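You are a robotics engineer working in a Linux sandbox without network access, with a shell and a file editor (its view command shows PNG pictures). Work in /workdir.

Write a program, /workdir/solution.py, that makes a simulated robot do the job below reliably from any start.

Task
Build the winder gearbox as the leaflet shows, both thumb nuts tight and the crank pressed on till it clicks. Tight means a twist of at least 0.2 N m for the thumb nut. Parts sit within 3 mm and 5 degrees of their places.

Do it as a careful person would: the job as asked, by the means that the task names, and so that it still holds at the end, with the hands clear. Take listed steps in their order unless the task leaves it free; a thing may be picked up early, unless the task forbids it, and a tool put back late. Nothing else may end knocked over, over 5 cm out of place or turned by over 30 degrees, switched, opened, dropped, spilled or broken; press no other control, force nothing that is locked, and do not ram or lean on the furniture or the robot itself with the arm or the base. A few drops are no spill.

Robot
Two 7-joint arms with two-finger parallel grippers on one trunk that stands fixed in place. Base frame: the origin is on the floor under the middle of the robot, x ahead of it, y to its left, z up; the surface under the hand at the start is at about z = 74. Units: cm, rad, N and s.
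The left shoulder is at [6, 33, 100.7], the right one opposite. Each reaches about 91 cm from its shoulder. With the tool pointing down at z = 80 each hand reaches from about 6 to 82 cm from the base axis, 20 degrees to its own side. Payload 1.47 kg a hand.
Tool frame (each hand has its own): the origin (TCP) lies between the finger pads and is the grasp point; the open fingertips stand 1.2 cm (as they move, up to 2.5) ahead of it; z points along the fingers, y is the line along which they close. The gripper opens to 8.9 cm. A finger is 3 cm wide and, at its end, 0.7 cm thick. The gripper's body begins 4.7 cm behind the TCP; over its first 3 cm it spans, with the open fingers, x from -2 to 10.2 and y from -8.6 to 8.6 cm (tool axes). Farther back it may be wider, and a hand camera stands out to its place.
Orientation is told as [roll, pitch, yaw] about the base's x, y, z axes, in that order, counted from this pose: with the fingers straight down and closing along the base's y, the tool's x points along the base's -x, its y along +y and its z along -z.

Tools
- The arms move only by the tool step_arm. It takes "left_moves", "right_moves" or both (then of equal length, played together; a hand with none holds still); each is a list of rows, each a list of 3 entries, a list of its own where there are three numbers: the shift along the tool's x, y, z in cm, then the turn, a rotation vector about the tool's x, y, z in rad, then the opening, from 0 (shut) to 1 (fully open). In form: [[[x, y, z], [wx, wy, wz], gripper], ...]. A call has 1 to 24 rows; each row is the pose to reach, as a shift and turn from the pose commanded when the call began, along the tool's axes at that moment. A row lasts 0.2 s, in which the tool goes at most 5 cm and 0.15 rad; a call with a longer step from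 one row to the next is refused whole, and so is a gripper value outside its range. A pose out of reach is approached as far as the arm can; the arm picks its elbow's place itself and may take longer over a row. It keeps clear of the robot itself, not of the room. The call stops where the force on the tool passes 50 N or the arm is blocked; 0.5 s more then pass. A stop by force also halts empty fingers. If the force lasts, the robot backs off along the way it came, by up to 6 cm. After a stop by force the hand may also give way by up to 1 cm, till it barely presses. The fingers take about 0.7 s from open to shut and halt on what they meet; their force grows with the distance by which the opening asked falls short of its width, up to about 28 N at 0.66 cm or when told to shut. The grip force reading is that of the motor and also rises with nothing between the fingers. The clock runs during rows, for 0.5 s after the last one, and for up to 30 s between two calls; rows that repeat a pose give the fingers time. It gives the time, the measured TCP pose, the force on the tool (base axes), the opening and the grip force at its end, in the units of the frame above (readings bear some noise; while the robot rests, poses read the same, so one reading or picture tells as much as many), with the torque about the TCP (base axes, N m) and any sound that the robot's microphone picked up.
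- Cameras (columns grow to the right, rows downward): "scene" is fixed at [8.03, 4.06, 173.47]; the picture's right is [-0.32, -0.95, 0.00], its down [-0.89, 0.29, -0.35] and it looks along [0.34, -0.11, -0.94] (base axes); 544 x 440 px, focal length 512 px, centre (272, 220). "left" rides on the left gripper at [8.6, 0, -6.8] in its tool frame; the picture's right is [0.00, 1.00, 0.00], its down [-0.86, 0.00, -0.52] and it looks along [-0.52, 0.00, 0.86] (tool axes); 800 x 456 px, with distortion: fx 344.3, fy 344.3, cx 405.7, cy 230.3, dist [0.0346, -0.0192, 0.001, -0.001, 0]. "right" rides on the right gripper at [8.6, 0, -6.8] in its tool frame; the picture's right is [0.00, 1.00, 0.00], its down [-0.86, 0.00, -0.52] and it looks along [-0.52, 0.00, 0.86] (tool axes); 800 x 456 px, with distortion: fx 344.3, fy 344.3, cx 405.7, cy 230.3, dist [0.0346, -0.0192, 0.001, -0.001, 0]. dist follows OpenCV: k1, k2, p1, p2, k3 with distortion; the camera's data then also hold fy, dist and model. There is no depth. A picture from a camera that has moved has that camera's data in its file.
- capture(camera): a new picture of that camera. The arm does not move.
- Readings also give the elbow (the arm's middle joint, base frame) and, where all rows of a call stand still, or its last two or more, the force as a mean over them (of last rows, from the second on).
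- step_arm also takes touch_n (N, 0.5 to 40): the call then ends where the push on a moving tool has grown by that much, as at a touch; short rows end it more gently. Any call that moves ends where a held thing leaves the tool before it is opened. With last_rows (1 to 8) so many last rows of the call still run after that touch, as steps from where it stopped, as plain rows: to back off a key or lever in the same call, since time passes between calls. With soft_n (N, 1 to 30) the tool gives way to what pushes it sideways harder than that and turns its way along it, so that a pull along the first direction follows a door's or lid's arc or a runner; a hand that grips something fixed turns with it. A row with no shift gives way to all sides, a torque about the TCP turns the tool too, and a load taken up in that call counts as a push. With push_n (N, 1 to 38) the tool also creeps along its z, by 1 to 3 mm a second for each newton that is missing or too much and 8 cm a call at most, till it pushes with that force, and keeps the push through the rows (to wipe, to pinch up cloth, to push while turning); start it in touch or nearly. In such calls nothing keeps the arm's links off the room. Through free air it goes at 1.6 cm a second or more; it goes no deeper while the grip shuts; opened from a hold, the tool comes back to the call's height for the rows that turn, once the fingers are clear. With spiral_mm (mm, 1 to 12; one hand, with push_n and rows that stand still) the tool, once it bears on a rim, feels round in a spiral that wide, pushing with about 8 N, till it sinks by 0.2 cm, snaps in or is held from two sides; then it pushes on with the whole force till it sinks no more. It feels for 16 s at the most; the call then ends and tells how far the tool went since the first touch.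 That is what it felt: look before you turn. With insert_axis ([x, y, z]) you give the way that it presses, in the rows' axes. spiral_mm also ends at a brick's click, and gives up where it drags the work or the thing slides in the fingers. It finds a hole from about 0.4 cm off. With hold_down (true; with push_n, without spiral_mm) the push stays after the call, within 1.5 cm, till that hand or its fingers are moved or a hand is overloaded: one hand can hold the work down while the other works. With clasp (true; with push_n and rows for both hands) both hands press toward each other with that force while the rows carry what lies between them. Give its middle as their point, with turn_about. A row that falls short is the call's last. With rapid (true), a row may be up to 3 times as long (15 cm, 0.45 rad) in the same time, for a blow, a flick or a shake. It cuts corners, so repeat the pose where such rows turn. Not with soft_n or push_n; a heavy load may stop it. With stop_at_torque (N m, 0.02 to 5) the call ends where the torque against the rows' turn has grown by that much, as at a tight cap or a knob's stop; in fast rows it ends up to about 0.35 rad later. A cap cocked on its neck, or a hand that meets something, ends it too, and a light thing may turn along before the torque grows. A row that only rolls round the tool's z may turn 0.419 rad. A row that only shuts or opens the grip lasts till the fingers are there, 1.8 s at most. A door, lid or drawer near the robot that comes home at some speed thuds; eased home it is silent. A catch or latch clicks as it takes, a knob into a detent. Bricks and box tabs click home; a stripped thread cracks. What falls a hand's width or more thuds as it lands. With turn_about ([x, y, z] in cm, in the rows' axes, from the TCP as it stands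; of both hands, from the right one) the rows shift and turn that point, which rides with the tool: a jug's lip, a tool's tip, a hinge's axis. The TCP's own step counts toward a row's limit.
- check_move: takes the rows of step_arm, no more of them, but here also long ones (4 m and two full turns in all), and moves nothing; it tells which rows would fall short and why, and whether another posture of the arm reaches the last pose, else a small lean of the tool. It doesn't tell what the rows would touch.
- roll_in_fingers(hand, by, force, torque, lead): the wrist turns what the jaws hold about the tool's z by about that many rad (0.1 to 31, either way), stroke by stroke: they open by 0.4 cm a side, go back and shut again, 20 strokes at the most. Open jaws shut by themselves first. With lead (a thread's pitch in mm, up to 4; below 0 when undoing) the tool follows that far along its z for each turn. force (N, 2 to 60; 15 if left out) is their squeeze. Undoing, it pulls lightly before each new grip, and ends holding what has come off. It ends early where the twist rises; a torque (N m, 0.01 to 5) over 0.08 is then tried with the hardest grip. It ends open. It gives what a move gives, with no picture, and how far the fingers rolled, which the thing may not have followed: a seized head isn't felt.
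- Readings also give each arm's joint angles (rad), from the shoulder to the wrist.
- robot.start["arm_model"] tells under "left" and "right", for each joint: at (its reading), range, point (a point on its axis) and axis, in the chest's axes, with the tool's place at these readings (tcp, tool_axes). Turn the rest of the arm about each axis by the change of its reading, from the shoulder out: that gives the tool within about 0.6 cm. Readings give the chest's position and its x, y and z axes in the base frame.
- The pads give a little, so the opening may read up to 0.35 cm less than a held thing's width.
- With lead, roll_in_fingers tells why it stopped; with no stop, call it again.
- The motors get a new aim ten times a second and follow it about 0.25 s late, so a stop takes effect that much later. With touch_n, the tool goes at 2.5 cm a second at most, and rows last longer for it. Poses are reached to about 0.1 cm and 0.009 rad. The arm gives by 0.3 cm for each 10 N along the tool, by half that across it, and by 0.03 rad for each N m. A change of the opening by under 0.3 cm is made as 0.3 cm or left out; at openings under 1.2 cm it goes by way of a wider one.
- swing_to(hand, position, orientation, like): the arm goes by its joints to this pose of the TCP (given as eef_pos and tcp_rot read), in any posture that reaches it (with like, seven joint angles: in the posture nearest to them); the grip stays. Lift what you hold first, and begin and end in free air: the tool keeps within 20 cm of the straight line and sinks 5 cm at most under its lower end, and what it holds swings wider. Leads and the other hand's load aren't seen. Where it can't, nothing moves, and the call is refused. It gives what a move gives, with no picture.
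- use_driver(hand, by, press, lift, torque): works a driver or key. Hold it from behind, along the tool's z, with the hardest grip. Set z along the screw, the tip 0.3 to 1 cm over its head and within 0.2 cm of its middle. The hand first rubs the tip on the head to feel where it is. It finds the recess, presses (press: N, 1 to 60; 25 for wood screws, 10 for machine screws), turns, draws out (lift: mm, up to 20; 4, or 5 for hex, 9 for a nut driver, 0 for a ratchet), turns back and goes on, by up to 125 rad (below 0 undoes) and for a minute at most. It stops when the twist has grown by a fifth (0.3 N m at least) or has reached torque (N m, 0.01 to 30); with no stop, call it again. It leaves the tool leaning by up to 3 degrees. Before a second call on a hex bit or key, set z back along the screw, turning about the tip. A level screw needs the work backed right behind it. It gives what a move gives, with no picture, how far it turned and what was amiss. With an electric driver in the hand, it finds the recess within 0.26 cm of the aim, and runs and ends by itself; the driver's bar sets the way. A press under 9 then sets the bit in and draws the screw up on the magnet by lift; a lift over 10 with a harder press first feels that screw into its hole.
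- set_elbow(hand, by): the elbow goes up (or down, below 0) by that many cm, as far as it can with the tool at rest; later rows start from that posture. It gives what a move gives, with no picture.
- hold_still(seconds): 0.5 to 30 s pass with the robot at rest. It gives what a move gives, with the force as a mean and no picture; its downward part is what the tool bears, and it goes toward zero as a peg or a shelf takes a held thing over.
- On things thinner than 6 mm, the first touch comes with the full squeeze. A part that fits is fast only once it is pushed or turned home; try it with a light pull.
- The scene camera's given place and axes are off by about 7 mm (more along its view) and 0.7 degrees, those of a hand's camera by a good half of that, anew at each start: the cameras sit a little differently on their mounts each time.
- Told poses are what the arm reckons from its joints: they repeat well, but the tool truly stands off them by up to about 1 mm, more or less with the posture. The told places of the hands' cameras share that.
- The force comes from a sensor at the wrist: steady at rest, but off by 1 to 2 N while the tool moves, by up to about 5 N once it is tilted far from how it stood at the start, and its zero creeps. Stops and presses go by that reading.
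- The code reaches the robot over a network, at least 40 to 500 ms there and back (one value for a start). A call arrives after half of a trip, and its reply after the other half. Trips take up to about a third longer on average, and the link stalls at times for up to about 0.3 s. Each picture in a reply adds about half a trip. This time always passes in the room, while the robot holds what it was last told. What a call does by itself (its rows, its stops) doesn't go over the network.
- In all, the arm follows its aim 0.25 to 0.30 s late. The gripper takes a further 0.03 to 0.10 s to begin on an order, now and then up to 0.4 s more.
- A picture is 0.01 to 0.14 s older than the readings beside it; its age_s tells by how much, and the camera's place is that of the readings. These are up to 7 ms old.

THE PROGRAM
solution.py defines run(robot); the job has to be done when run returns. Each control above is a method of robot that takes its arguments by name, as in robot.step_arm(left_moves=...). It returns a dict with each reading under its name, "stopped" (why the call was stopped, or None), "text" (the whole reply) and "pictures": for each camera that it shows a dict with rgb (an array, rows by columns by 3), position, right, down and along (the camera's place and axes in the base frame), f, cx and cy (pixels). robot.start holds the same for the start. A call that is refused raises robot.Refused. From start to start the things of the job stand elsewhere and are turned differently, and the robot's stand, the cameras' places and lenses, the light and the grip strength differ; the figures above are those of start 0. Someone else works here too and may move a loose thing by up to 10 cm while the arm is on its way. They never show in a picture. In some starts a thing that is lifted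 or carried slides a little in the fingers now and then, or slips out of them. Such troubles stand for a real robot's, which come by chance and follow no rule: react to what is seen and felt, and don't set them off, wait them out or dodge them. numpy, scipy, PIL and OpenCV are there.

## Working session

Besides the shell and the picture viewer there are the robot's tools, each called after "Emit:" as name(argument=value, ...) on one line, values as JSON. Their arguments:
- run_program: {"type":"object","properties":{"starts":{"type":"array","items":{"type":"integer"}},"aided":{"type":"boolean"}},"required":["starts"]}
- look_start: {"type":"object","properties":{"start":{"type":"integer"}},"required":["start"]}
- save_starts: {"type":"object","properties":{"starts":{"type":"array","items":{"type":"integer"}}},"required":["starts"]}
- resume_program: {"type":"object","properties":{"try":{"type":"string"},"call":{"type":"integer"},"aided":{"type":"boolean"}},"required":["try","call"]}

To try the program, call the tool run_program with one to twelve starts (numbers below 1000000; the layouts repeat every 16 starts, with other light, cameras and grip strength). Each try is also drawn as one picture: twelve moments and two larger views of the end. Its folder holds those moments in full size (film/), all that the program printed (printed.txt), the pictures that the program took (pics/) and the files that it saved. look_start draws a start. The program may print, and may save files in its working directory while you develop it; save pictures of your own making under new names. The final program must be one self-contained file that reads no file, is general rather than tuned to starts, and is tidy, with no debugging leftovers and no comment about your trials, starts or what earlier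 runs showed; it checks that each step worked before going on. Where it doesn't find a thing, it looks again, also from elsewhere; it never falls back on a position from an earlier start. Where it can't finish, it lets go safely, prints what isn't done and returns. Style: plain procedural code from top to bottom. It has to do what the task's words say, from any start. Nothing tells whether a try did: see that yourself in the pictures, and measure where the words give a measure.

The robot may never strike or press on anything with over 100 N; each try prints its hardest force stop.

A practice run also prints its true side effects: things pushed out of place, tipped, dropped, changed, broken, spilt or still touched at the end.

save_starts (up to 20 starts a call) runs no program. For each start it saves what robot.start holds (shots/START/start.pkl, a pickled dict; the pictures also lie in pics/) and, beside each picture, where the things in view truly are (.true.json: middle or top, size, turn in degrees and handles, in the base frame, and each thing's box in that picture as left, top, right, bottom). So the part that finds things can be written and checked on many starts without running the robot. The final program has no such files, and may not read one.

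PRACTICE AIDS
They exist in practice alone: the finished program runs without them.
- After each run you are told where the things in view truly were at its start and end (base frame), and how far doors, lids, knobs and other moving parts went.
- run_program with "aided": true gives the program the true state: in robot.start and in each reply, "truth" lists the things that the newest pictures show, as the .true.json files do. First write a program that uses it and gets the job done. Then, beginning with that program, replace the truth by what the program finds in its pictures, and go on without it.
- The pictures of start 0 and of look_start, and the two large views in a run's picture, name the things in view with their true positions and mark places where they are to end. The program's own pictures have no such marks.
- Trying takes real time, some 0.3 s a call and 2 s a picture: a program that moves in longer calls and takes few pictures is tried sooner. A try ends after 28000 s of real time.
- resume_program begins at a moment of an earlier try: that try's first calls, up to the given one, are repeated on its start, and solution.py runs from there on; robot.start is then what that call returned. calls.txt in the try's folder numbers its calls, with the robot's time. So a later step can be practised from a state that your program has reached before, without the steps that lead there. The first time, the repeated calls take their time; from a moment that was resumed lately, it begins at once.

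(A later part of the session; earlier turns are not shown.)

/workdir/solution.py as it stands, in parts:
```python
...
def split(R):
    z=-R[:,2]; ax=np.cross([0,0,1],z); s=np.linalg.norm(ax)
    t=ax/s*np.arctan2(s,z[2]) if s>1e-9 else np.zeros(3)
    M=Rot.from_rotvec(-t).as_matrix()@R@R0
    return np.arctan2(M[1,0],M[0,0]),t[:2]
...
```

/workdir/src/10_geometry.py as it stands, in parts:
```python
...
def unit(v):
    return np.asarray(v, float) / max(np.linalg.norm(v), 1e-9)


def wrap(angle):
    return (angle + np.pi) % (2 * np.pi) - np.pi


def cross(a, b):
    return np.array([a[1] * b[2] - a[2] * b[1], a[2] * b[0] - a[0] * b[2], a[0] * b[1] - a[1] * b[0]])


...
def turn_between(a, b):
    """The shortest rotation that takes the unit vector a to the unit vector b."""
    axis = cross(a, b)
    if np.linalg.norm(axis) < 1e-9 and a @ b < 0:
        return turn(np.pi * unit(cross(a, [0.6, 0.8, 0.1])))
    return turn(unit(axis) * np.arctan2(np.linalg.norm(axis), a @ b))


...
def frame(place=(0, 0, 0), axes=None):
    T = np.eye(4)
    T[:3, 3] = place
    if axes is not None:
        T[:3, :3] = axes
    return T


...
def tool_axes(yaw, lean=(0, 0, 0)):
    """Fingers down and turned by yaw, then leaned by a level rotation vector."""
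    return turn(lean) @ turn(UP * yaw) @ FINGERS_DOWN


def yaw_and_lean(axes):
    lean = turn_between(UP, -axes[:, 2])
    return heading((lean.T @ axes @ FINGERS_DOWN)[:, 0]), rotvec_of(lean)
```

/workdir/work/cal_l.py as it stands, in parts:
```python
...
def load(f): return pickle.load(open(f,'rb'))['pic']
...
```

```bash
cd /workdir && cat > src/40_arm.py <<'E'
# ---------------------------------------------------------------------------------------------
# The arms' kinematics. Postures come in batches: one row of seven joint angles each.
# ---------------------------------------------------------------------------------------------

HANDS = ("left", "right")
OTHER = {"left": "right", "right": "left"}
SIDE = {"left": 1.0, "right": -1.0}
state = {}


def load_arms(start):
    state["arms"] = {}
    for hand in HANDS:
        told, chest = start["arm_model"][hand], np.array(start["chest position"])
        axes = np.array([unit(a) for a in told["axis"]])
        state["arms"][hand] = {
            "at": np.array(told["at"]), "range": np.array(told["range"]).T, "axes": axes,
            "points": np.array(told["point"]) + chest, "skews": np.array([np.cross(np.eye(3), a) for a in axes]),
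            "tool": frame(told["tcp"] + chest, Rotation.from_matrix(np.array(told["tool_axes"]).T).as_matrix())}


def shoulder(hand):
    return state["arms"][hand]["points"][0]


def forward(hand, postures):
    """The joints' axes and points, and the tool's pose, for each posture."""
    arm = state["arms"][hand]
    change = np.atleast_2d(postures) - arm["at"]
    R, t = np.tile(np.eye(3), (len(change), 1, 1)), np.zeros((len(change), 3))
    axes, points = [], []
    for axis, point, K, angle in zip(arm["axes"], arm["points"], arm["skews"], change.T[:, :, None, None]):
        axes.append(R @ axis)
        points.append(R @ point + t)
        R = R @ (np.eye(3) + np.sin(angle) * K + (1 - np.cos(angle)) * (K @ K))
        t = points[-1] - R @ point
    tools = np.tile(np.eye(4), (len(change), 1, 1))
    tools[:, :3, :3], tools[:, :3, 3] = R @ arm["tool"][:3, :3], R @ arm["tool"][:3, 3] + t
    return np.stack(axes, 1), np.stack(points, 1), tools


def solve(hand, goals, postures, swivels=None, rounds=25):
    """Postures near the given ones that reach the goals, and which of them do. A swivel is the slope
    of the elbow's axis: 0 with the elbow upright, above 0 with the elbow leaning to the right."""
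    low, high = state["arms"][hand]["range"]
    goals, q = np.reshape(goals, (-1, 4, 4)), np.array(np.atleast_2d(postures), float)
    for _ in range(rounds):
        axes, points, tools = forward(hand, q)
        twist = Rotation.from_matrix(goals[:, :3, :3] @ tools[:, :3, :3].transpose(0, 2, 1)).as_rotvec()
        miss = np.c_[(goals[:, :3, 3] - tools[:, :3, 3]) / 30, twist]
        J = np.concatenate([np.cross(axes, tools[:, None, :3, 3] - points) / 30, axes], 2)
        if swivels is not None:
            miss = np.c_[miss, swivels - axes[:, 3, 2]]
            J = np.concatenate([J, np.cross(axes, axes[:, 3:4])[:, :, 2:] * (np.arange(7) < 3)[:, None]], 2)
        if np.abs(miss).max() < 1e-4:
            break
        step = (J @ np.linalg.solve(J.transpose(0, 2, 1) @ J + 1e-3 * np.eye(J.shape[2]), miss[:, :, None]))[:, :, 0]
        q += step / np.maximum(np.abs(step).max(1, keepdims=True) / 0.4, 1)
        q[:, 3] = np.maximum(q[:, 3], 0.3)
    q[:, 6] = wrap(q[:, 6])
    inside = ((q > low + 0.08) & (q < high - 0.08)).all(1) & (q[:, 3] > 0.62)
    return q, inside & (np.abs(miss).max(1) < 2e-3)


def postures_for(hand, goals, swivels):
    """Elbow-up postures for the goals, and which of the goals can be reached."""
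    goals = np.reshape(goals, (-1, 4, 4))
    arm = goals[:, :3, 3] - 17 * goals[:, :3, 2] - shoulder(hand)
    way = np.arctan2(arm[:, 1], arm[:, 0])
    far = np.clip((np.hypot(arm[:, 0], arm[:, 1]) - 40) / 30, -0.6, 1)
    upright = np.einsum("nij,nj->ni", np.array([turn_between(-z, UP) for z in goals[:, :3, 2]]), goals[:, :3, 0])
    spin = wrap(np.arctan2(upright[:, 1], upright[:, 0]) - way)
    guess = np.c_[-SIDE[hand] * way, 0.1 + 0.8 * far, 0 * way, 2.3 - 1.2 * far, 0 * way, 0.9 + 0 * way, SIDE[hand] * spin]
    q, _ = solve(hand, goals, guess, np.zeros(len(goals)), 12)
    return solve(hand, goals, q, np.broadcast_to(swivels, len(goals)))
E
cat > /tmp/t.py <<'E'
exec(open('/workdir/work/dev.py').read())
d=pickle.load(open('shots/0/start.pkl','rb')); load_arms(d)
for s in range(0,16,5):
    e=pickle.load(open(f'shots/{s}/start.pkl','rb'))
    for h in HANDS:
        T=forward(h,e[h+'_joint angles'])[2][0]; print(T[:3,3]-e[h+'_eef_pos'],yaw_and_lean(T[:3,:3]))
for h in HANDS:
  G=np.array([frame([x,y,z],tool_axes(yaw)) for x,y,z,yaw in[(48.5,-7,80,1.57),(48.5,-7,80,-1.57),(48.5,-7,90,1.57),(30,-30,78,1.57),(68.5,-7,80,1.57),(30,10,78,-1.57),(68,-15,90,1.57),(45,-33,100,2),(40,30,100,1.5)]])
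  for sw in (0,-0.3,0.3):
    t=time.time(); q,ok=postures_for(h,G,sw); print(h,sw,time.time()-t); print(np.c_[q,ok])
E
python3 /tmp/t.py
```

```text
[-0.011 -0.005 -0.085] (np.float64(0.0007381071757708042), array([0.002, 0.001, 0.   ]))
[0.009 0.059 0.03 ] (np.float64(0.0014295712920437261), array([ 0.001, -0.   ,  0.   ]))
[ 0.052 -0.037  0.063] (np.float64(0.0020222294241268473), array([-0.001, -0.001,  0.   ]))
[-0.015 -0.017 -0.021] (np.float64(0.0009378202795041259), array([0.001, 0.002, 0.   ]))
[-0.01  -0.072  0.001] (np.float64(0.00038179420058409813), array([-0.001, -0.001,  0.   ]))
[-0.032  0.038 -0.057] (np.float64(0.003582371642903516), array([ 0.001, -0.   ,  0.   ]))
[-0.009 -0.06   0.038] (np.float64(0.0002830892656322443), array([-0.002, -0.001,  0.   ]))
[ 0.012  0.004 -0.017] (np.float64(0.0016252175185145102), array([-0.001,  0.   ,  0.   ]))
left 0 0.025639057159423828
[[ 0.755  0.578 -0.     1.742 -0.     0.821 -0.816  1.   ]
 [ 0.755  0.579 -0.     1.742 -0.     0.821  2.327  1.   ]
 [ 0.755  0.438 -0.     1.653 -0.     1.05  -0.816  1.   ]
 [ 1.207  0.928 -0.     1.196 -0.     1.018 -0.365  1.   ]
 [ 0.569  1.172 -0.     0.7   -0.     1.258 -1.002  0.   ]
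 [ 0.764 -0.048 -0.     2.742 -0.     0.447  2.336  1.   ]
 [ 0.659  1.038 -0.     0.7   -0.     1.372 -0.913  0.   ]
 [ 1.037  0.892 -0.     0.709 -0.     1.502 -0.104  0.   ]
 [ 0.088 -0.459 -0.     2.384 -0.     1.217 -1.554  1.   ]]
left -0.3 0.02514481544494629
[[ 0.316  0.65   0.519  1.728 -0.403  0.872 -0.562  1.   ]
 [ 0.316  0.65   0.519  1.727 -0.403  0.872  2.581  1.   ]
 [ 0.233  0.523  0.644  1.642 -0.345  1.092 -0.598  1.   ]
 [ 0.977  0.965  0.373  1.186 -0.353  1.052 -0.195  1.   ]
 [ 0.457  1.188  0.317  0.7   -0.311  1.274 -0.906  0.   ]
 [ 2.155 -0.306 -1.495  2.709 -0.62   0.543  2.784  1.   ]
 [ 0.562  1.051  0.308  0.7   -0.287  1.387 -0.82   0.   ]
 [ 0.942  0.905  0.323  0.709 -0.282  1.518 -0.006  0.   ]
 [ 0.804 -0.569 -0.591  2.372 -0.319  1.272 -1.256  1.   ]]
left 0.3 0.02513885498046875
[[ 1.195  0.65  -0.519  1.728  0.403  0.872 -1.071  1.   ]
 [ 1.195  0.65  -0.519  1.728  0.403  0.872  2.072  1.   ]
 [ 1.278  0.523 -0.644  1.642  0.345  1.092 -1.034  1.   ]
 [ 1.437  0.965 -0.373  1.186  0.353  1.052 -0.534  1.   ]
 [ 0.682  1.188 -0.317  0.7    0.311  1.274 -1.098  0.   ]
 [-0.628 -0.306  1.496  2.709  0.62   0.543  1.887  1.   ]
 [ 0.756  1.051 -0.308  0.7    0.287  1.387 -1.005  0.   ]
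 [ 1.133  0.905 -0.323  0.709  0.282  1.518 -0.203  0.   ]
 [-0.628 -0.568  0.591  2.372  0.319  1.272 -1.851  1.   ]]
right 0 0.02529597282409668
[[ 0.549  0.341 -0.     2.124  0.     0.676  2.121  1.   ]
 [ 0.549  0.341 -0.     2.125  0.     0.676 -1.022  1.   ]
 [ 0.549  0.167 -0.     2.038  0.     0.937  2.121  1.   ]
 [ 0.125 -0.365 -0.     3.047  0.     0.46   1.696  1.   ]
 [ 0.394  0.912 -0.     1.164  0.     1.065  1.966  1.   ]
 [ 1.062  0.37  -0.     2.154  0.     0.618 -0.51   1.   ]
 [ 0.283  0.67  -0.     1.286  0.     1.185  1.854  1.   ]
 [ 0.    -0.287 -0.     2.241  0.     1.188  1.142  1.   ]
 [ 1.076  1.089 -0.     0.3    0.     1.741  2.718  0.   ]]
right -0.3 0.02455592155456543
[[ 1.266  0.459 -0.744  2.105  0.46   0.742  1.797  1.   ]
 [ 1.266  0.459 -0.744  2.106  0.46   0.742 -1.346  1.   ]
 [ 1.569  0.343 -1.101  2.025  0.368  0.988  1.855  1.   ]
 [-0.454 -0.446  0.768  3.017  0.62   0.543  1.286  1.   ]
 [ 0.621  0.949 -0.378  1.155  0.344  1.098  1.804  1.   ]
 [ 1.751  0.483 -0.702  2.132  0.492  0.689 -0.855  1.   ]
 [ 0.594  0.721 -0.472  1.277  0.325  1.218  1.684  1.   ]
 [-0.924 -0.432  0.798  2.229  0.323  1.241  0.86   1.   ]
 [ 1.107  1.094 -0.316  0.3    0.3    1.75   2.664  0.   ]]
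right 0.3 0.02471756935119629
[[-0.168  0.459  0.744  2.105 -0.46   0.742  2.444  1.   ]
 [-0.168  0.459  0.744  2.106 -0.46   0.741 -0.699  1.   ]
 [-0.471  0.343  1.101  2.025 -0.367  0.988  2.386  1.   ]
 [ 0.703 -0.447 -0.768  3.017 -0.62   0.543  2.106  1.   ]
 [ 0.167  0.949  0.378  1.155 -0.344  1.098  2.128  1.   ]
 [ 0.373  0.483  0.702  2.132 -0.491  0.689 -0.164  1.   ]
 [-0.029  0.721  0.472  1.277 -0.325  1.218  2.025  1.   ]
 [ 0.923 -0.432 -0.798  2.229 -0.323  1.241  1.423  1.   ]
 [ 1.045  1.094  0.316  0.3   -0.3    1.75   2.771  0.   ]]
```

```bash
cd /workdir && cat > work/e1.py <<'E'
import time
def run(robot):
    np.set_printoptions(precision=3,suppress=True,linewidth=200)
    load_arms(robot.start); last=robot.start
    print('wall clock',time.time())
    def sw(h,p,yaw,s,lean=(0,0,0)):
        nonlocal last
        G=frame(p,tool_axes(yaw,lean)); q,ok=postures_for(h,G,s)
        q0=np.array(last[h+'_joint angles']); t0=last['time']
        try:
            last=robot.swing_to(hand=h,position=list(p),orientation=list(Rotation.from_matrix(G[:3,:3]@FINGERS_DOWN).as_euler('xyz')),like=list(q[0]))
        except robot.Refused as e:
            print('refused',p,e); return
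        print(h,p,yaw,s,ok,'dt %.1f'%(last['time']-t0),'dq %.2f'%np.abs(q[0]-q0).max(),'miss',np.array(last[h+'_joint angles'])-q[0],last[h+'_eef_pos'],last[h+'_tcp_rot'],last['stopped'],'|'.join(l for l in last['text'].split('\n') if not l.startswith(('left','right','chest','time','stopped'))))
    sw('left',(35,38,103),1.57,0)
    sw('right',(45,-15,100),1.57,0)
    sw('right',(45,-15,100),1.57,-0.3)
    sw('right',(45,-15,100),-1.57,-0.3)
    sw('right',(60,-7,90),-1.57,0)
    sw('right',(32,-25,88),1.57,-0.3)
    sw('right',(32,-25,86),1.57,-0.3)
    sw('right',(50,-30,86),1.57,-0.3)
    sw('right',(45,-3,90),3.0,0,(0.7,0,0))
    sw('right',(40,-30,100),1.57,-0.2)
    sw('left',(48,-7,88),-1.57,0)
    sw('left',(60,20,88),1.57,0)
    sw('left',(35,38,103),1.57,0)
    print('wall clock',time.time())
E
cat src/*.py work/e1.py > solution.py
```

```text
(no output)
```

Emit:
run_program(starts=[0,1,2])

```text
start 0: the program ran to its end; ended at 40 s after 13 calls; force stops 0; side effects: none; picture: runs/008_start0/film.png
truly, at the start (base frame, cm): crank gear middle [67.8, 23.0, 77.9], turned 9.0 degrees; double gear middle [48.2, 28.7, 77.0], turned 162.0 degrees; spool pinion middle [47.5, 18.3, 77.3], turned -5.0 degrees; ball bearing middle [32.3, -27.7, 74.4], turned 153.0 degrees; ball bearing middle [38.7, -14.9, 74.4], turned 76.0 degrees; ball bearing middle [32.0, -36.5, 74.4], turned 152.0 degrees; ball bearing middle [45.0, -31.0, 74.4], turned 55.0 degrees; ball bearing middle [52.0, -26.3, 74.4], turned -136.0 degrees; ball bearing middle [57.5, -9.4, 74.4], turned -51.0 degrees; bearing plate middle [37.5, 11.9, 74.4], turned -92.0 degrees; spacer tube middle [37.5, -6.1, 76.0], turned 173.0 degrees; spacer tube middle [57.5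, 12.7, 76.0], turned 134.0 degrees; thumb nut middle [28.1, -6.1, 74.6], turned -164.0 degrees; thumb nut middle [47.9, -43.2, 74.6], turned -137.0 degrees; crank middle [32.7, 27.9, 74.9], turned -94.0 degrees; gear holder middle [47.3, 16.4, 74.7], turned -87.0 degrees
truly, at the end (base frame, cm): crank gear middle [67.8, 23.0, 77.9], turned 9.0 degrees; double gear middle [48.2, 28.7, 77.0], turned 162.0 degrees; spool pinion middle [47.5, 18.3, 77.3], turned -5.0 degrees; ball bearing middle [32.3, -27.7, 74.4], turned 153.0 degrees; ball bearing middle [38.7, -14.9, 74.4], turned 76.0 degrees; ball bearing middle [32.0, -36.5, 74.4], turned 152.0 degrees; ball bearing middle [45.0, -31.0, 74.4], turned 55.0 degrees; ball bearing middle [52.0, -26.3, 74.4], turned -136.0 degrees; ball bearing middle [57.5, -9.4, 74.4], turned -51.0 degrees; bearing plate middle [37.5, 11.9, 74.4], turned -92.0 degrees; spacer tube middle [37.5, -6.1, 76.0], turned 173.0 degrees; spacer tube middle [57.5, 12.7, 76.0], turned 134.0 degrees; thumb nut middle [28.1, -6.1, 74.6], turned -164.0 degrees; thumb nut middle [47.9, -43.2, 74.6], turned -137.0 degrees; crank middle [32.7, 27.9, 74.9], turned -94.0 degrees; red bracket middle [44.0, 36.2, 75.0], turned -98.0 degrees
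wall clock 1798331126.0134706
left (35, 38, 103) 1.57 0 [ True] dt 2.0 dq 0.90 miss [-0.002 -0.001  0.002 -0.     0.     0.002  0.   ] [34.99, 38.03, 103.05] [0.0, -0.002, 1.571] None 
right (45, -15, 100) 1.57 0 [ True] dt 2.5 dq 1.37 miss [-0.009 -0.001  0.009  0.001 -0.    -0.    -0.   ] [45.0, -14.98, 99.99] [0.0, 0.002, 1.569] None 
right (45, -15, 100) 1.57 -0.3 [ True] dt 2.1 dq 1.19 miss [ 0.039  0.02  -0.03   0.005 -0.022 -0.008  0.019] [44.97, -14.98, 99.98] [0.0, -0.002, 1.569] None 
right (45, -15, 100) -1.57 -0.3 [ True] dt 4.5 dq 3.16 miss [-0.053 -0.034  0.036 -0.003  0.037  0.013 -0.034] [45.02, -15.0, 100.04] [0.0, 0.002, -1.568] None 
right (60, -7, 90) -1.57 0 [ True] dt 2.4 dq 1.26 miss [-0.02   0.002  0.024 -0.001 -0.012  0.     0.008] [60.02, -6.99, 90.0] [0.0, 0.0, -1.569] None 
right (32, -25, 88) 1.57 -0.3 [ True] dt 3.9 dq 2.68 miss [ 0.006  0.005 -0.009  0.    -0.006  0.     0.007] [31.96, -25.03, 87.95] [0.004, 0.0, 1.567] None 
right (32, -25, 86) 1.57 -0.3 [ True] dt 1.0 dq 0.08 miss [ 0.02   0.01  -0.021 -0.002 -0.018 -0.001  0.016] [31.98, -24.98, 86.0] [0.005, 0.0, 1.569] None 
right (50, -30, 86) 1.57 -0.3 [ True] dt 3.1 dq 1.91 miss [-0.008 -0.013  0.011  0.001 -0.019 -0.003  0.018] [50.0, -29.95, 86.04] [0.002, 0.001, 1.568] None 
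right (45, -3, 90) 3.0 0 [ True] dt 2.6 dq 1.55 miss [ 0.125  0.001 -0.124  0.002  0.011 -0.001 -0.004] [45.0, -2.98, 89.94] [-0.696, -0.091, 3.028] None 
right (40, -30, 100) 1.57 -0.2 [ True] dt 2.8 dq 1.67 miss [ 0.015  0.006 -0.013 -0.001 -0.007  0.     0.007] [40.0, -30.0, 99.98] [0.003, 0.0, 1.571] None 
left (48, -7, 88) -1.57 0 [ True] dt 5.4 dq 4.08 miss [ 0.005 -0.    -0.007  0.003  0.007 -0.001 -0.005] [47.97, -6.95, 87.97] [-0.002, -0.002, -1.569] None 
left (60, 20, 88) 1.57 0 [ True] dt 5.0 dq 3.66 miss [-0.044  0.     0.047 -0.001 -0.019  0.     0.009] [59.99, 20.04, 88.04] [0.0, 0.002, 1.567] None 
left (35, 38, 103) 1.57 0 [ True] dt 2.2 dq 1.01 miss [ 0.002 -0.002 -0.002  0.003 -0.002 -0.004  0.   ] [35.0, 38.02, 103.01] [-0.004, -0.002, 1.569] None 
wall clock 1798331146.3673296

start 1: the program ran to its end; ended at 46 s after 13 calls; force stops 0; side effects: none; picture: runs/008_start1/film.png
truly, at the start (base frame, cm): crank gear middle [65.0, 17.5, 77.9], turned -100.0 degrees; double gear middle [62.1, 9.5, 77.4], turned -85.0 degrees; spool pinion middle [74.2, 16.7, 77.0], turned -128.0 degrees; ball bearing middle [45.7, -18.0, 74.4], turned 39.0 degrees; ball bearing middle [70.8, -26.0, 74.4], turned -157.0 degrees; ball bearing middle [52.4, -37.7, 74.4], turned 42.0 degrees; ball bearing middle [48.4, -30.1, 74.4], turned 154.0 degrees; ball bearing middle [50.0, -23.7, 74.4], turned 113.0 degrees; ball bearing middle [44.3, -38.8, 74.4], turned 11.0 degrees; bearing plate middle [47.7, 10.0, 74.4], turned -91.0 degrees; spacer tube middle [37.2, -11.2, 76.0], turned 61.0 degrees; spacer tube middle [67.5, -2.8, 76.0], turned -121.0 degrees; thumb nut middle [38.3, -20.3, 74.6], turned -43.0 degrees; thumb nut middle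 [62.4, -47.0, 74.6], turned -131.0 degrees; crank middle [46.8, -6.4, 74.9], turned -98.0 degrees; gear holder middle [58.2, 16.9, 74.7], turned -85.0 degrees
truly, at the end (base frame, cm): crank gear middle [65.0, 17.5, 77.9], turned -100.0 degrees; double gear middle [62.1, 9.5, 77.4], turned -85.0 degrees; spool pinion middle [74.2, 16.7, 77.0], turned -128.0 degrees; ball bearing middle [45.7, -18.0, 74.4], turned 39.0 degrees; ball bearing middle [70.8, -26.0, 74.4], turned -157.0 degrees; ball bearing middle [52.4, -37.7, 74.4], turned 42.0 degrees; ball bearing middle [48.4, -30.1, 74.4], turned 154.0 degrees; ball bearing middle [50.0, -23.7, 74.4], turned 113.0 degrees; ball bearing middle [44.3, -38.8, 74.4], turned 11.0 degrees; bearing plate middle [47.7, 10.0, 74.4], turned -91.0 degrees; spacer tube middle [37.2, -11.2, 76.0], turned 61.0 degrees; spacer tube middle [67.5, -2.8, 76.0], turned -121.0 degrees; thumb nut middle [38.3, -20.3, 74.6], turned -43.0 degrees; thumb nut middle [62.4, -47.0, 74.6], turned -131.0 degrees; crank middle [46.8, -6.4, 74.9], turned -98.0 degrees; brown mailer right front ear middle [40.6, 46.8, 74.1], turned to -0.0 degrees (shut 90.0, open 0.0)
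truly, parts that move: brown mailer right front ear turns from 90 (shut) to 0 (open) degrees: -0 at the start, -0 to -0 on the way, -0 at the end
wall clock 1798331126.3423188
left (35, 38, 103) 1.57 0 [ True] dt 2.0 dq 0.90 miss [ 0.002 -0.004 -0.002  0.004 -0.    -0.002  0.001] [34.95, 38.0, 103.0] [-0.004, 0.0, 1.57] None 
right (45, -15, 100) 1.57 0 [ True] dt 6.4 dq 4.78 miss [-0.007 -0.001  0.007  0.002 -0.003 -0.001  0.003] [45.02, -15.0, 99.97] [-0.003, 0.004, 1.569] None 
right (45, -15, 100) 1.57 -0.3 [ True] dt 2.3 dq 1.19 miss [ 0.03   0.015 -0.024  0.002 -0.015 -0.008  0.01 ] [45.02, -15.0, 100.0] [0.0, -0.003, 1.571] None 
right (45, -15, 100) -1.57 -0.3 [ True] dt 4.7 dq 3.15 miss [-0.054 -0.034  0.036 -0.005  0.037  0.015 -0.029] [44.98, -14.97, 100.03] [0.0, 0.0, -1.571] None 
right (60, -7, 90) -1.57 0 [ True] dt 2.7 dq 1.26 miss [-0.021  0.004  0.026 -0.005 -0.014  0.004  0.009] [60.01, -6.96, 89.89] [-0.003, -0.002, -1.569] None 
right (32, -25, 88) 1.57 -0.3 [ True] dt 4.0 dq 2.68 miss [ 0.018  0.007 -0.019  0.001 -0.016 -0.003  0.015] [31.97, -25.01, 87.97] [0.002, 0.002, 1.569] None 
right (32, -25, 86) 1.57 -0.3 [ True] dt 1.3 dq 0.08 miss [ 0.003  0.006 -0.004 -0.004 -0.008  0.001  0.004] [32.03, -25.01, 86.0] [0.002, 0.002, 1.571] None 
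right (50, -30, 86) 1.57 -0.3 [ True] dt 3.2 dq 1.93 miss [-0.017 -0.017  0.014 -0.002 -0.015 -0.002  0.008] [50.06, -30.01, 86.03] [0.0, -0.005, 1.572] None 
right (45, -3, 90) 3.0 0 [ True] dt 3.0 dq 1.54 miss [ 0.081  0.001 -0.083 -0.001  0.005  0.005 -0.008] [44.99, -3.01, 89.99] [-0.696, -0.089, 3.037] None 
right (40, -30, 100) 1.57 -0.2 [ True] dt 3.1 dq 1.67 miss [ 0.027  0.006 -0.022 -0.001 -0.016 -0.001  0.015] [40.0, -30.04, 100.0] [0.001, 0.003, 1.569] None 
left (48, -7, 88) -1.57 0 [ True] dt 5.6 dq 4.07 miss [ 0.019  0.001 -0.023 -0.003  0.01   0.003 -0.005] [47.99, -7.0, 88.0] [0.0, 0.002, -1.569] None 
left (60, 20, 88) 1.57 0 [ True] dt 5.2 dq 3.66 miss [-0.051  0.002  0.056 -0.005 -0.019  0.005  0.009] [60.02, 19.99, 88.03] [0.002, 0.003, 1.567] None 
left (35, 38, 103) 1.57 0 [ True] dt 2.3 dq 1.01 miss [ 0.002 -0.004  0.002 -0.    -0.003 -0.002  0.003] [34.98, 38.0, 103.05] [-0.002, -0.005, 1.569] None 
wall clock 1798331150.0405335

start 2: the program ran to its end; ended at 42 s after 13 calls; force stops 0; side effects: none; picture: runs/008_start2/film.png
truly, at the start (base frame, cm): crank gear middle [67.2, -0.9, 77.9], turned 98.0 degrees; double gear middle [39.1, -11.7, 77.0], turned -70.0 degrees; spool pinion middle [77.5, 14.6, 77.0], turned 176.0 degrees; ball bearing middle [71.8, -43.0, 74.4], turned 95.0 degrees; ball bearing middle [59.4, -53.5, 74.4], turned -38.0 degrees; ball bearing middle [56.8, -43.2, 74.4], turned 177.0 degrees; ball bearing middle [47.9, -54.1, 74.4], turned 16.0 degrees; ball bearing middle [46.7, -42.1, 74.4], turned -46.0 degrees; ball bearing middle [66.7, -23.2, 74.4], turned -157.0 degrees; bearing plate middle [48.7, 3.4, 74.4], turned -90.0 degrees; spacer tube middle [67.8, -17.2, 76.0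], turned -149.0 degrees; spacer tube middle [69.3, 14.0, 76.0], turned -86.0 degrees; thumb nut middle [38.2, -22.5, 74.6], turned 168.0 degrees; thumb nut middle [55.4, -35.6, 74.6], turned -93.0 degrees; crank middle [40.8, -2.2, 74.9], turned 53.0 degrees; gear holder middle [59.3, 7.9, 74.7], turned -90.0 degrees
truly, at the end (base frame, cm): crank gear middle [67.2, -0.9, 77.9], turned 98.0 degrees; double gear middle [39.1, -11.7, 77.0], turned -70.0 degrees; spool pinion middle [77.5, 14.6, 77.0], turned 176.0 degrees; ball bearing middle [71.8, -43.0, 74.4], turned 95.0 degrees; ball bearing middle [59.4, -53.5, 74.4], turned -38.0 degrees; ball bearing middle [66.7, -23.2, 74.4], turned -157.0 degrees; bearing plate middle [48.7, 3.4, 74.4], turned -90.0 degrees; spacer tube middle [67.8, -17.2, 76.0], turned -149.0 degrees; spacer tube middle [69.3, 14.0, 76.0], turned -86.0 degrees; thumb nut middle [38.2, -22.5, 74.6], turned 168.0 degrees; thumb nut middle [55.4, -35.6, 74.6], turned -93.0 degrees; crank middle [40.8, -2.2, 74.9], turned 53.0 degrees; brown mailer right front ear middle [40.6, 41.8, 74.1], turned to -0.0 degrees (shut 90.0, open 0.0); brown mailer right wall top middle [49.5, 38.0, 74.1], turned to 0.0 degrees (shut 90.0, open 0.0); brown mailer right inner wall middle [49.5, 34.8, 74.1], turned to 0.0 degrees (shut 90.0, open 0.0); brown mailer right outer wall middle [49.5, 41.2, 74.1], turned to 0.0 degrees (shut 90.0, open 0.0)
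truly, parts that move: brown mailer right front ear turns from 90 (shut) to 0 (open) degrees: -0 at the start, -0 to -0 on the way, -0 at the end; brown mailer right wall top turns from 90 (shut) to 0 (open) degrees: 0 at the start, 0 to 0 on the way, 0 at the end; brown mailer right inner wall turns from 90 (shut) to 0 (open) degrees: 0 at the start, 0 to 0 on the way, 0 at the end; brown mailer right outer wall turns from 90 (shut) to 0 (open) degrees: 0 at the start, 0 to 0 on the way, 0 at the end
wall clock 1798331122.3869202
left (35, 38, 103) 1.57 0 [ True] dt 2.0 dq 0.76 miss [-0.    -0.002 -0.002  0.001  0.002  0.002 -0.005] [34.92, 38.02, 103.0] [0.0, 0.003, 1.569] None 
right (45, -15, 100) 1.57 0 [ True] dt 2.7 dq 1.51 miss [-0.03   0.005  0.028 -0.005  0.003  0.006 -0.006] [45.03, -14.98, 99.99] [0.005, 0.002, 1.571] None 
right (45, -15, 100) 1.57 -0.3 [ True] dt 2.4 dq 1.17 miss [ 0.036  0.017 -0.028  0.004 -0.017 -0.008  0.015] [45.0, -15.02, 99.99] [-0.002, -0.001, 1.567] None 
right (45, -15, 100) -1.57 -0.3 [ True] dt 4.7 dq 3.16 miss [-0.044 -0.029  0.031 -0.003  0.03   0.011 -0.028] [44.99, -14.98, 100.04] [0.0, 0.0, -1.567] None 
right (60, -7, 90) -1.57 0 [ True] dt 2.6 dq 1.25 miss [-0.012  0.003  0.014 -0.004 -0.005  0.005  0.002] [60.05, -7.01, 89.96] [-0.004, 0.002, -1.571] None 
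right (32, -25, 88) 1.57 -0.3 [ True] dt 4.2 dq 2.69 miss [ 0.014 -0.    -0.016  0.004 -0.006 -0.004  0.004] [31.95, -25.0, 88.02] [-0.002, -0.003, 1.571] None 
right (32, -25, 86) 1.57 -0.3 [ True] dt 1.2 dq 0.08 miss [ 0.025  0.008 -0.028  0.003 -0.016 -0.008  0.009] [32.02, -25.03, 85.97] [0.0, -0.003, 1.571] None 
right (50, -30, 86) 1.57 -0.3 [ True] dt 3.3 dq 1.90 miss [ 0.002 -0.01  -0.     0.004 -0.012 -0.007  0.009] [50.0, -30.03, 86.03] [-0.004, 0.0, 1.57] None 
right (45, -3, 90) 3.0 0 [ True] dt 2.9 dq 1.54 miss [ 0.136  0.002 -0.135 -0.002  0.001  0.001  0.001] [45.01, -2.9, 89.98] [-0.693, -0.089, 3.033] None 
right (40, -30, 100) 1.57 -0.2 [ True] dt 2.9 dq 1.67 miss [ 0.013  0.001 -0.013  0.002 -0.004 -0.002  0.002] [39.95, -30.01, 99.96] [0.0, -0.003, 1.571] None 
left (48, -7, 88) -1.57 0 [ True] dt 5.7 dq 4.08 miss [ 0.     0.001 -0.    -0.004 -0.     0.005  0.001] [47.99, -7.03, 88.01] [-0.002, 0.002, -1.571] None 
left (60, 20, 88) 1.57 0 [ True] dt 5.2 dq 3.67 miss [-0.013 -0.001  0.014  0.002 -0.002 -0.001 -0.004] [59.97, 20.0, 87.99] [0.0, 0.004, 1.567] None 
left (35, 38, 103) 1.57 0 [ True] dt 2.3 dq 1.01 miss [-0.    -0.003  0.     0.001 -0.    -0.002 -0.003] [35.0, 38.02, 103.01] [-0.002, 0.0, 1.567] None 
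wall clock 1798331144.0706623
```

```bash
cd /workdir; for d in runs/008*; do echo $d; cat $d/printed.txt | cut -c1-330; done; ls runs
```

```text
runs/008_start0
wall clock 1798331126.0134706
left (35, 38, 103) 1.57 0 [ True] dt 2.0 dq 0.90 miss [-0.002 -0.001  0.002 -0.     0.     0.002  0.   ] [34.99, 38.03, 103.05] [0.0, -0.002, 1.571] None 
right (45, -15, 100) 1.57 0 [ True] dt 2.5 dq 1.37 miss [-0.009 -0.001  0.009  0.001 -0.    -0.    -0.   ] [45.0, -14.98, 99.99] [0.0, 0.002, 1.569] None 
right (45, -15, 100) 1.57 -0.3 [ True] dt 2.1 dq 1.19 miss [ 0.039  0.02  -0.03   0.005 -0.022 -0.008  0.019] [44.97, -14.98, 99.98] [0.0, -0.002, 1.569] None 
right (45, -15, 100) -1.57 -0.3 [ True] dt 4.5 dq 3.16 miss [-0.053 -0.034  0.036 -0.003  0.037  0.013 -0.034] [45.02, -15.0, 100.04] [0.0, 0.002, -1.568] None 
right (60, -7, 90) -1.57 0 [ True] dt 2.4 dq 1.26 miss [-0.02   0.002  0.024 -0.001 -0.012  0.     0.008] [60.02, -6.99, 90.0] [0.0, 0.0, -1.569] None 
right (32, -25, 88) 1.57 -0.3 [ True] dt 3.9 dq 2.68 miss [ 0.006  0.005 -0.009  0.    -0.006  0.     0.007] [31.96, -25.03, 87.95] [0.004, 0.0, 1.567] None 
right (32, -25, 86) 1.57 -0.3 [ True] dt 1.0 dq 0.08 miss [ 0.02   0.01  -0.021 -0.002 -0.018 -0.001  0.016] [31.98, -24.98, 86.0] [0.005, 0.0, 1.569] None 
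right (50, -30, 86) 1.57 -0.3 [ True] dt 3.1 dq 1.91 miss [-0.008 -0.013  0.011  0.001 -0.019 -0.003  0.018] [50.0, -29.95, 86.04] [0.002, 0.001, 1.568] None 
right (45, -3, 90) 3.0 0 [ True] dt 2.6 dq 1.55 miss [ 0.125  0.001 -0.124  0.002  0.011 -0.001 -0.004] [45.0, -2.98, 89.94] [-0.696, -0.091, 3.028] None 
right (40, -30, 100) 1.57 -0.2 [ True] dt 2.8 dq 1.67 miss [ 0.015  0.006 -0.013 -0.001 -0.007  0.     0.007] [40.0, -30.0, 99.98] [0.003, 0.0, 1.571] None 
left (48, -7, 88) -1.57 0 [ True] dt 5.4 dq 4.08 miss [ 0.005 -0.    -0.007  0.003  0.007 -0.001 -0.005] [47.97, -6.95, 87.97] [-0.002, -0.002, -1.569] None 
left (60, 20, 88) 1.57 0 [ True] dt 5.0 dq 3.66 miss [-0.044  0.     0.047 -0.001 -0.019  0.     0.009] [59.99, 20.04, 88.04] [0.0, 0.002, 1.567] None 
left (35, 38, 103) 1.57 0 [ True] dt 2.2 dq 1.01 miss [ 0.002 -0.002 -0.002  0.003 -0.002 -0.004  0.   ] [35.0, 38.02, 103.01] [-0.004, -0.002, 1.569] None 
wall clock 1798331146.3673296
runs/008_start1
wall clock 1798331126.3423188
left (35, 38, 103) 1.57 0 [ True] dt 2.0 dq 0.90 miss [ 0.002 -0.004 -0.002  0.004 -0.    -0.002  0.001] [34.95, 38.0, 103.0] [-0.004, 0.0, 1.57] None 
right (45, -15, 100) 1.57 0 [ True] dt 6.4 dq 4.78 miss [-0.007 -0.001  0.007  0.002 -0.003 -0.001  0.003] [45.02, -15.0, 99.97] [-0.003, 0.004, 1.569] None 
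right (45, -15, 100) 1.57 -0.3 [ True] dt 2.3 dq 1.19 miss [ 0.03   0.015 -0.024  0.002 -0.015 -0.008  0.01 ] [45.02, -15.0, 100.0] [0.0, -0.003, 1.571] None 
right (45, -15, 100) -1.57 -0.3 [ True] dt 4.7 dq 3.15 miss [-0.054 -0.034  0.036 -0.005  0.037  0.015 -0.029] [44.98, -14.97, 100.03] [0.0, 0.0, -1.571] None 
right (60, -7, 90) -1.57 0 [ True] dt 2.7 dq 1.26 miss [-0.021  0.004  0.026 -0.005 -0.014  0.004  0.009] [60.01, -6.96, 89.89] [-0.003, -0.002, -1.569] None 
right (32, -25, 88) 1.57 -0.3 [ True] dt 4.0 dq 2.68 miss [ 0.018  0.007 -0.019  0.001 -0.016 -0.003  0.015] [31.97, -25.01, 87.97] [0.002, 0.002, 1.569] None 
right (32, -25, 86) 1.57 -0.3 [ True] dt 1.3 dq 0.08 miss [ 0.003  0.006 -0.004 -0.004 -0.008  0.001  0.004] [32.03, -25.01, 86.0] [0.002, 0.002, 1.571] None 
right (50, -30, 86) 1.57 -0.3 [ True] dt 3.2 dq 1.93 miss [-0.017 -0.017  0.014 -0.002 -0.015 -0.002  0.008] [50.06, -30.01, 86.03] [0.0, -0.005, 1.572] None 
right (45, -3, 90) 3.0 0 [ True] dt 3.0 dq 1.54 miss [ 0.081  0.001 -0.083 -0.001  0.005  0.005 -0.008] [44.99, -3.01, 89.99] [-0.696, -0.089, 3.037] None 
right (40, -30, 100) 1.57 -0.2 [ True] dt 3.1 dq 1.67 miss [ 0.027  0.006 -0.022 -0.001 -0.016 -0.001  0.015] [40.0, -30.04, 100.0] [0.001, 0.003, 1.569] None 
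left (48, -7, 88) -1.57 0 [ True] dt 5.6 dq 4.07 miss [ 0.019  0.001 -0.023 -0.003  0.01   0.003 -0.005] [47.99, -7.0, 88.0] [0.0, 0.002, -1.569] None 
left (60, 20, 88) 1.57 0 [ True] dt 5.2 dq 3.66 miss [-0.051  0.002  0.056 -0.005 -0.019  0.005  0.009] [60.02, 19.99, 88.03] [0.002, 0.003, 1.567] None 
left (35, 38, 103) 1.57 0 [ True] dt 2.3 dq 1.01 miss [ 0.002 -0.004  0.002 -0.    -0.003 -0.002  0.003] [34.98, 38.0, 103.05] [-0.002, -0.005, 1.569] None 
wall clock 1798331150.0405335
runs/008_start2
wall clock 1798331122.3869202
left (35, 38, 103) 1.57 0 [ True] dt 2.0 dq 0.76 miss [-0.    -0.002 -0.002  0.001  0.002  0.002 -0.005] [34.92, 38.02, 103.0] [0.0, 0.003, 1.569] None 
right (45, -15, 100) 1.57 0 [ True] dt 2.7 dq 1.51 miss [-0.03   0.005  0.028 -0.005  0.003  0.006 -0.006] [45.03, -14.98, 99.99] [0.005, 0.002, 1.571] None 
right (45, -15, 100) 1.57 -0.3 [ True] dt 2.4 dq 1.17 miss [ 0.036  0.017 -0.028  0.004 -0.017 -0.008  0.015] [45.0, -15.02, 99.99] [-0.002, -0.001, 1.567] None 
right (45, -15, 100) -1.57 -0.3 [ True] dt 4.7 dq 3.16 miss [-0.044 -0.029  0.031 -0.003  0.03   0.011 -0.028] [44.99, -14.98, 100.04] [0.0, 0.0, -1.567] None 
right (60, -7, 90) -1.57 0 [ True] dt 2.6 dq 1.25 miss [-0.012  0.003  0.014 -0.004 -0.005  0.005  0.002] [60.05, -7.01, 89.96] [-0.004, 0.002, -1.571] None 
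right (32, -25, 88) 1.57 -0.3 [ True] dt 4.2 dq 2.69 miss [ 0.014 -0.    -0.016  0.004 -0.006 -0.004  0.004] [31.95, -25.0, 88.02] [-0.002, -0.003, 1.571] None 
right (32, -25, 86) 1.57 -0.3 [ True] dt 1.2 dq 0.08 miss [ 0.025  0.008 -0.028  0.003 -0.016 -0.008  0.009] [32.02, -25.03, 85.97] [0.0, -0.003, 1.571] None 
right (50, -30, 86) 1.57 -0.3 [ True] dt 3.3 dq 1.90 miss [ 0.002 -0.01  -0.     0.004 -0.012 -0.007  0.009] [50.0, -30.03, 86.03] [-0.004, 0.0, 1.57] None 
right (45, -3, 90) 3.0 0 [ True] dt 2.9 dq 1.54 miss [ 0.136  0.002 -0.135 -0.002  0.001  0.001  0.001] [45.01, -2.9, 89.98] [-0.693, -0.089, 3.033] None 
right (40, -30, 100) 1.57 -0.2 [ True] dt 2.9 dq 1.67 miss [ 0.013  0.001 -0.013  0.002 -0.004 -0.002  0.002] [39.95, -30.01, 99.96] [0.0, -0.003, 1.571] None 
left (48, -7, 88) -1.57 0 [ True] dt 5.7 dq 4.08 miss [ 0.     0.001 -0.    -0.004 -0.     0.005  0.001] [47.99, -7.03, 88.01] [-0.002, 0.002, -1.571] None 
left (60, 20, 88) 1.57 0 [ True] dt 5.2 dq 3.67 miss [-0.013 -0.001  0.014  0.002 -0.002 -0.001 -0.004] [59.97, 20.0, 87.99] [0.0, 0.004, 1.567] None 
left (35, 38, 103) 1.57 0 [ True] dt 2.3 dq 1.01 miss [-0.    -0.003  0.     0.001 -0.    -0.002 -0.003] [35.0, 38.02, 103.01] [-0.002, 0.0, 1.567] None 
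wall clock 1798331144.0706623
002_start0
003_start0
004_start0
005_start0
006_start0
007_start0
008_start0
008_start1
008_start2
```

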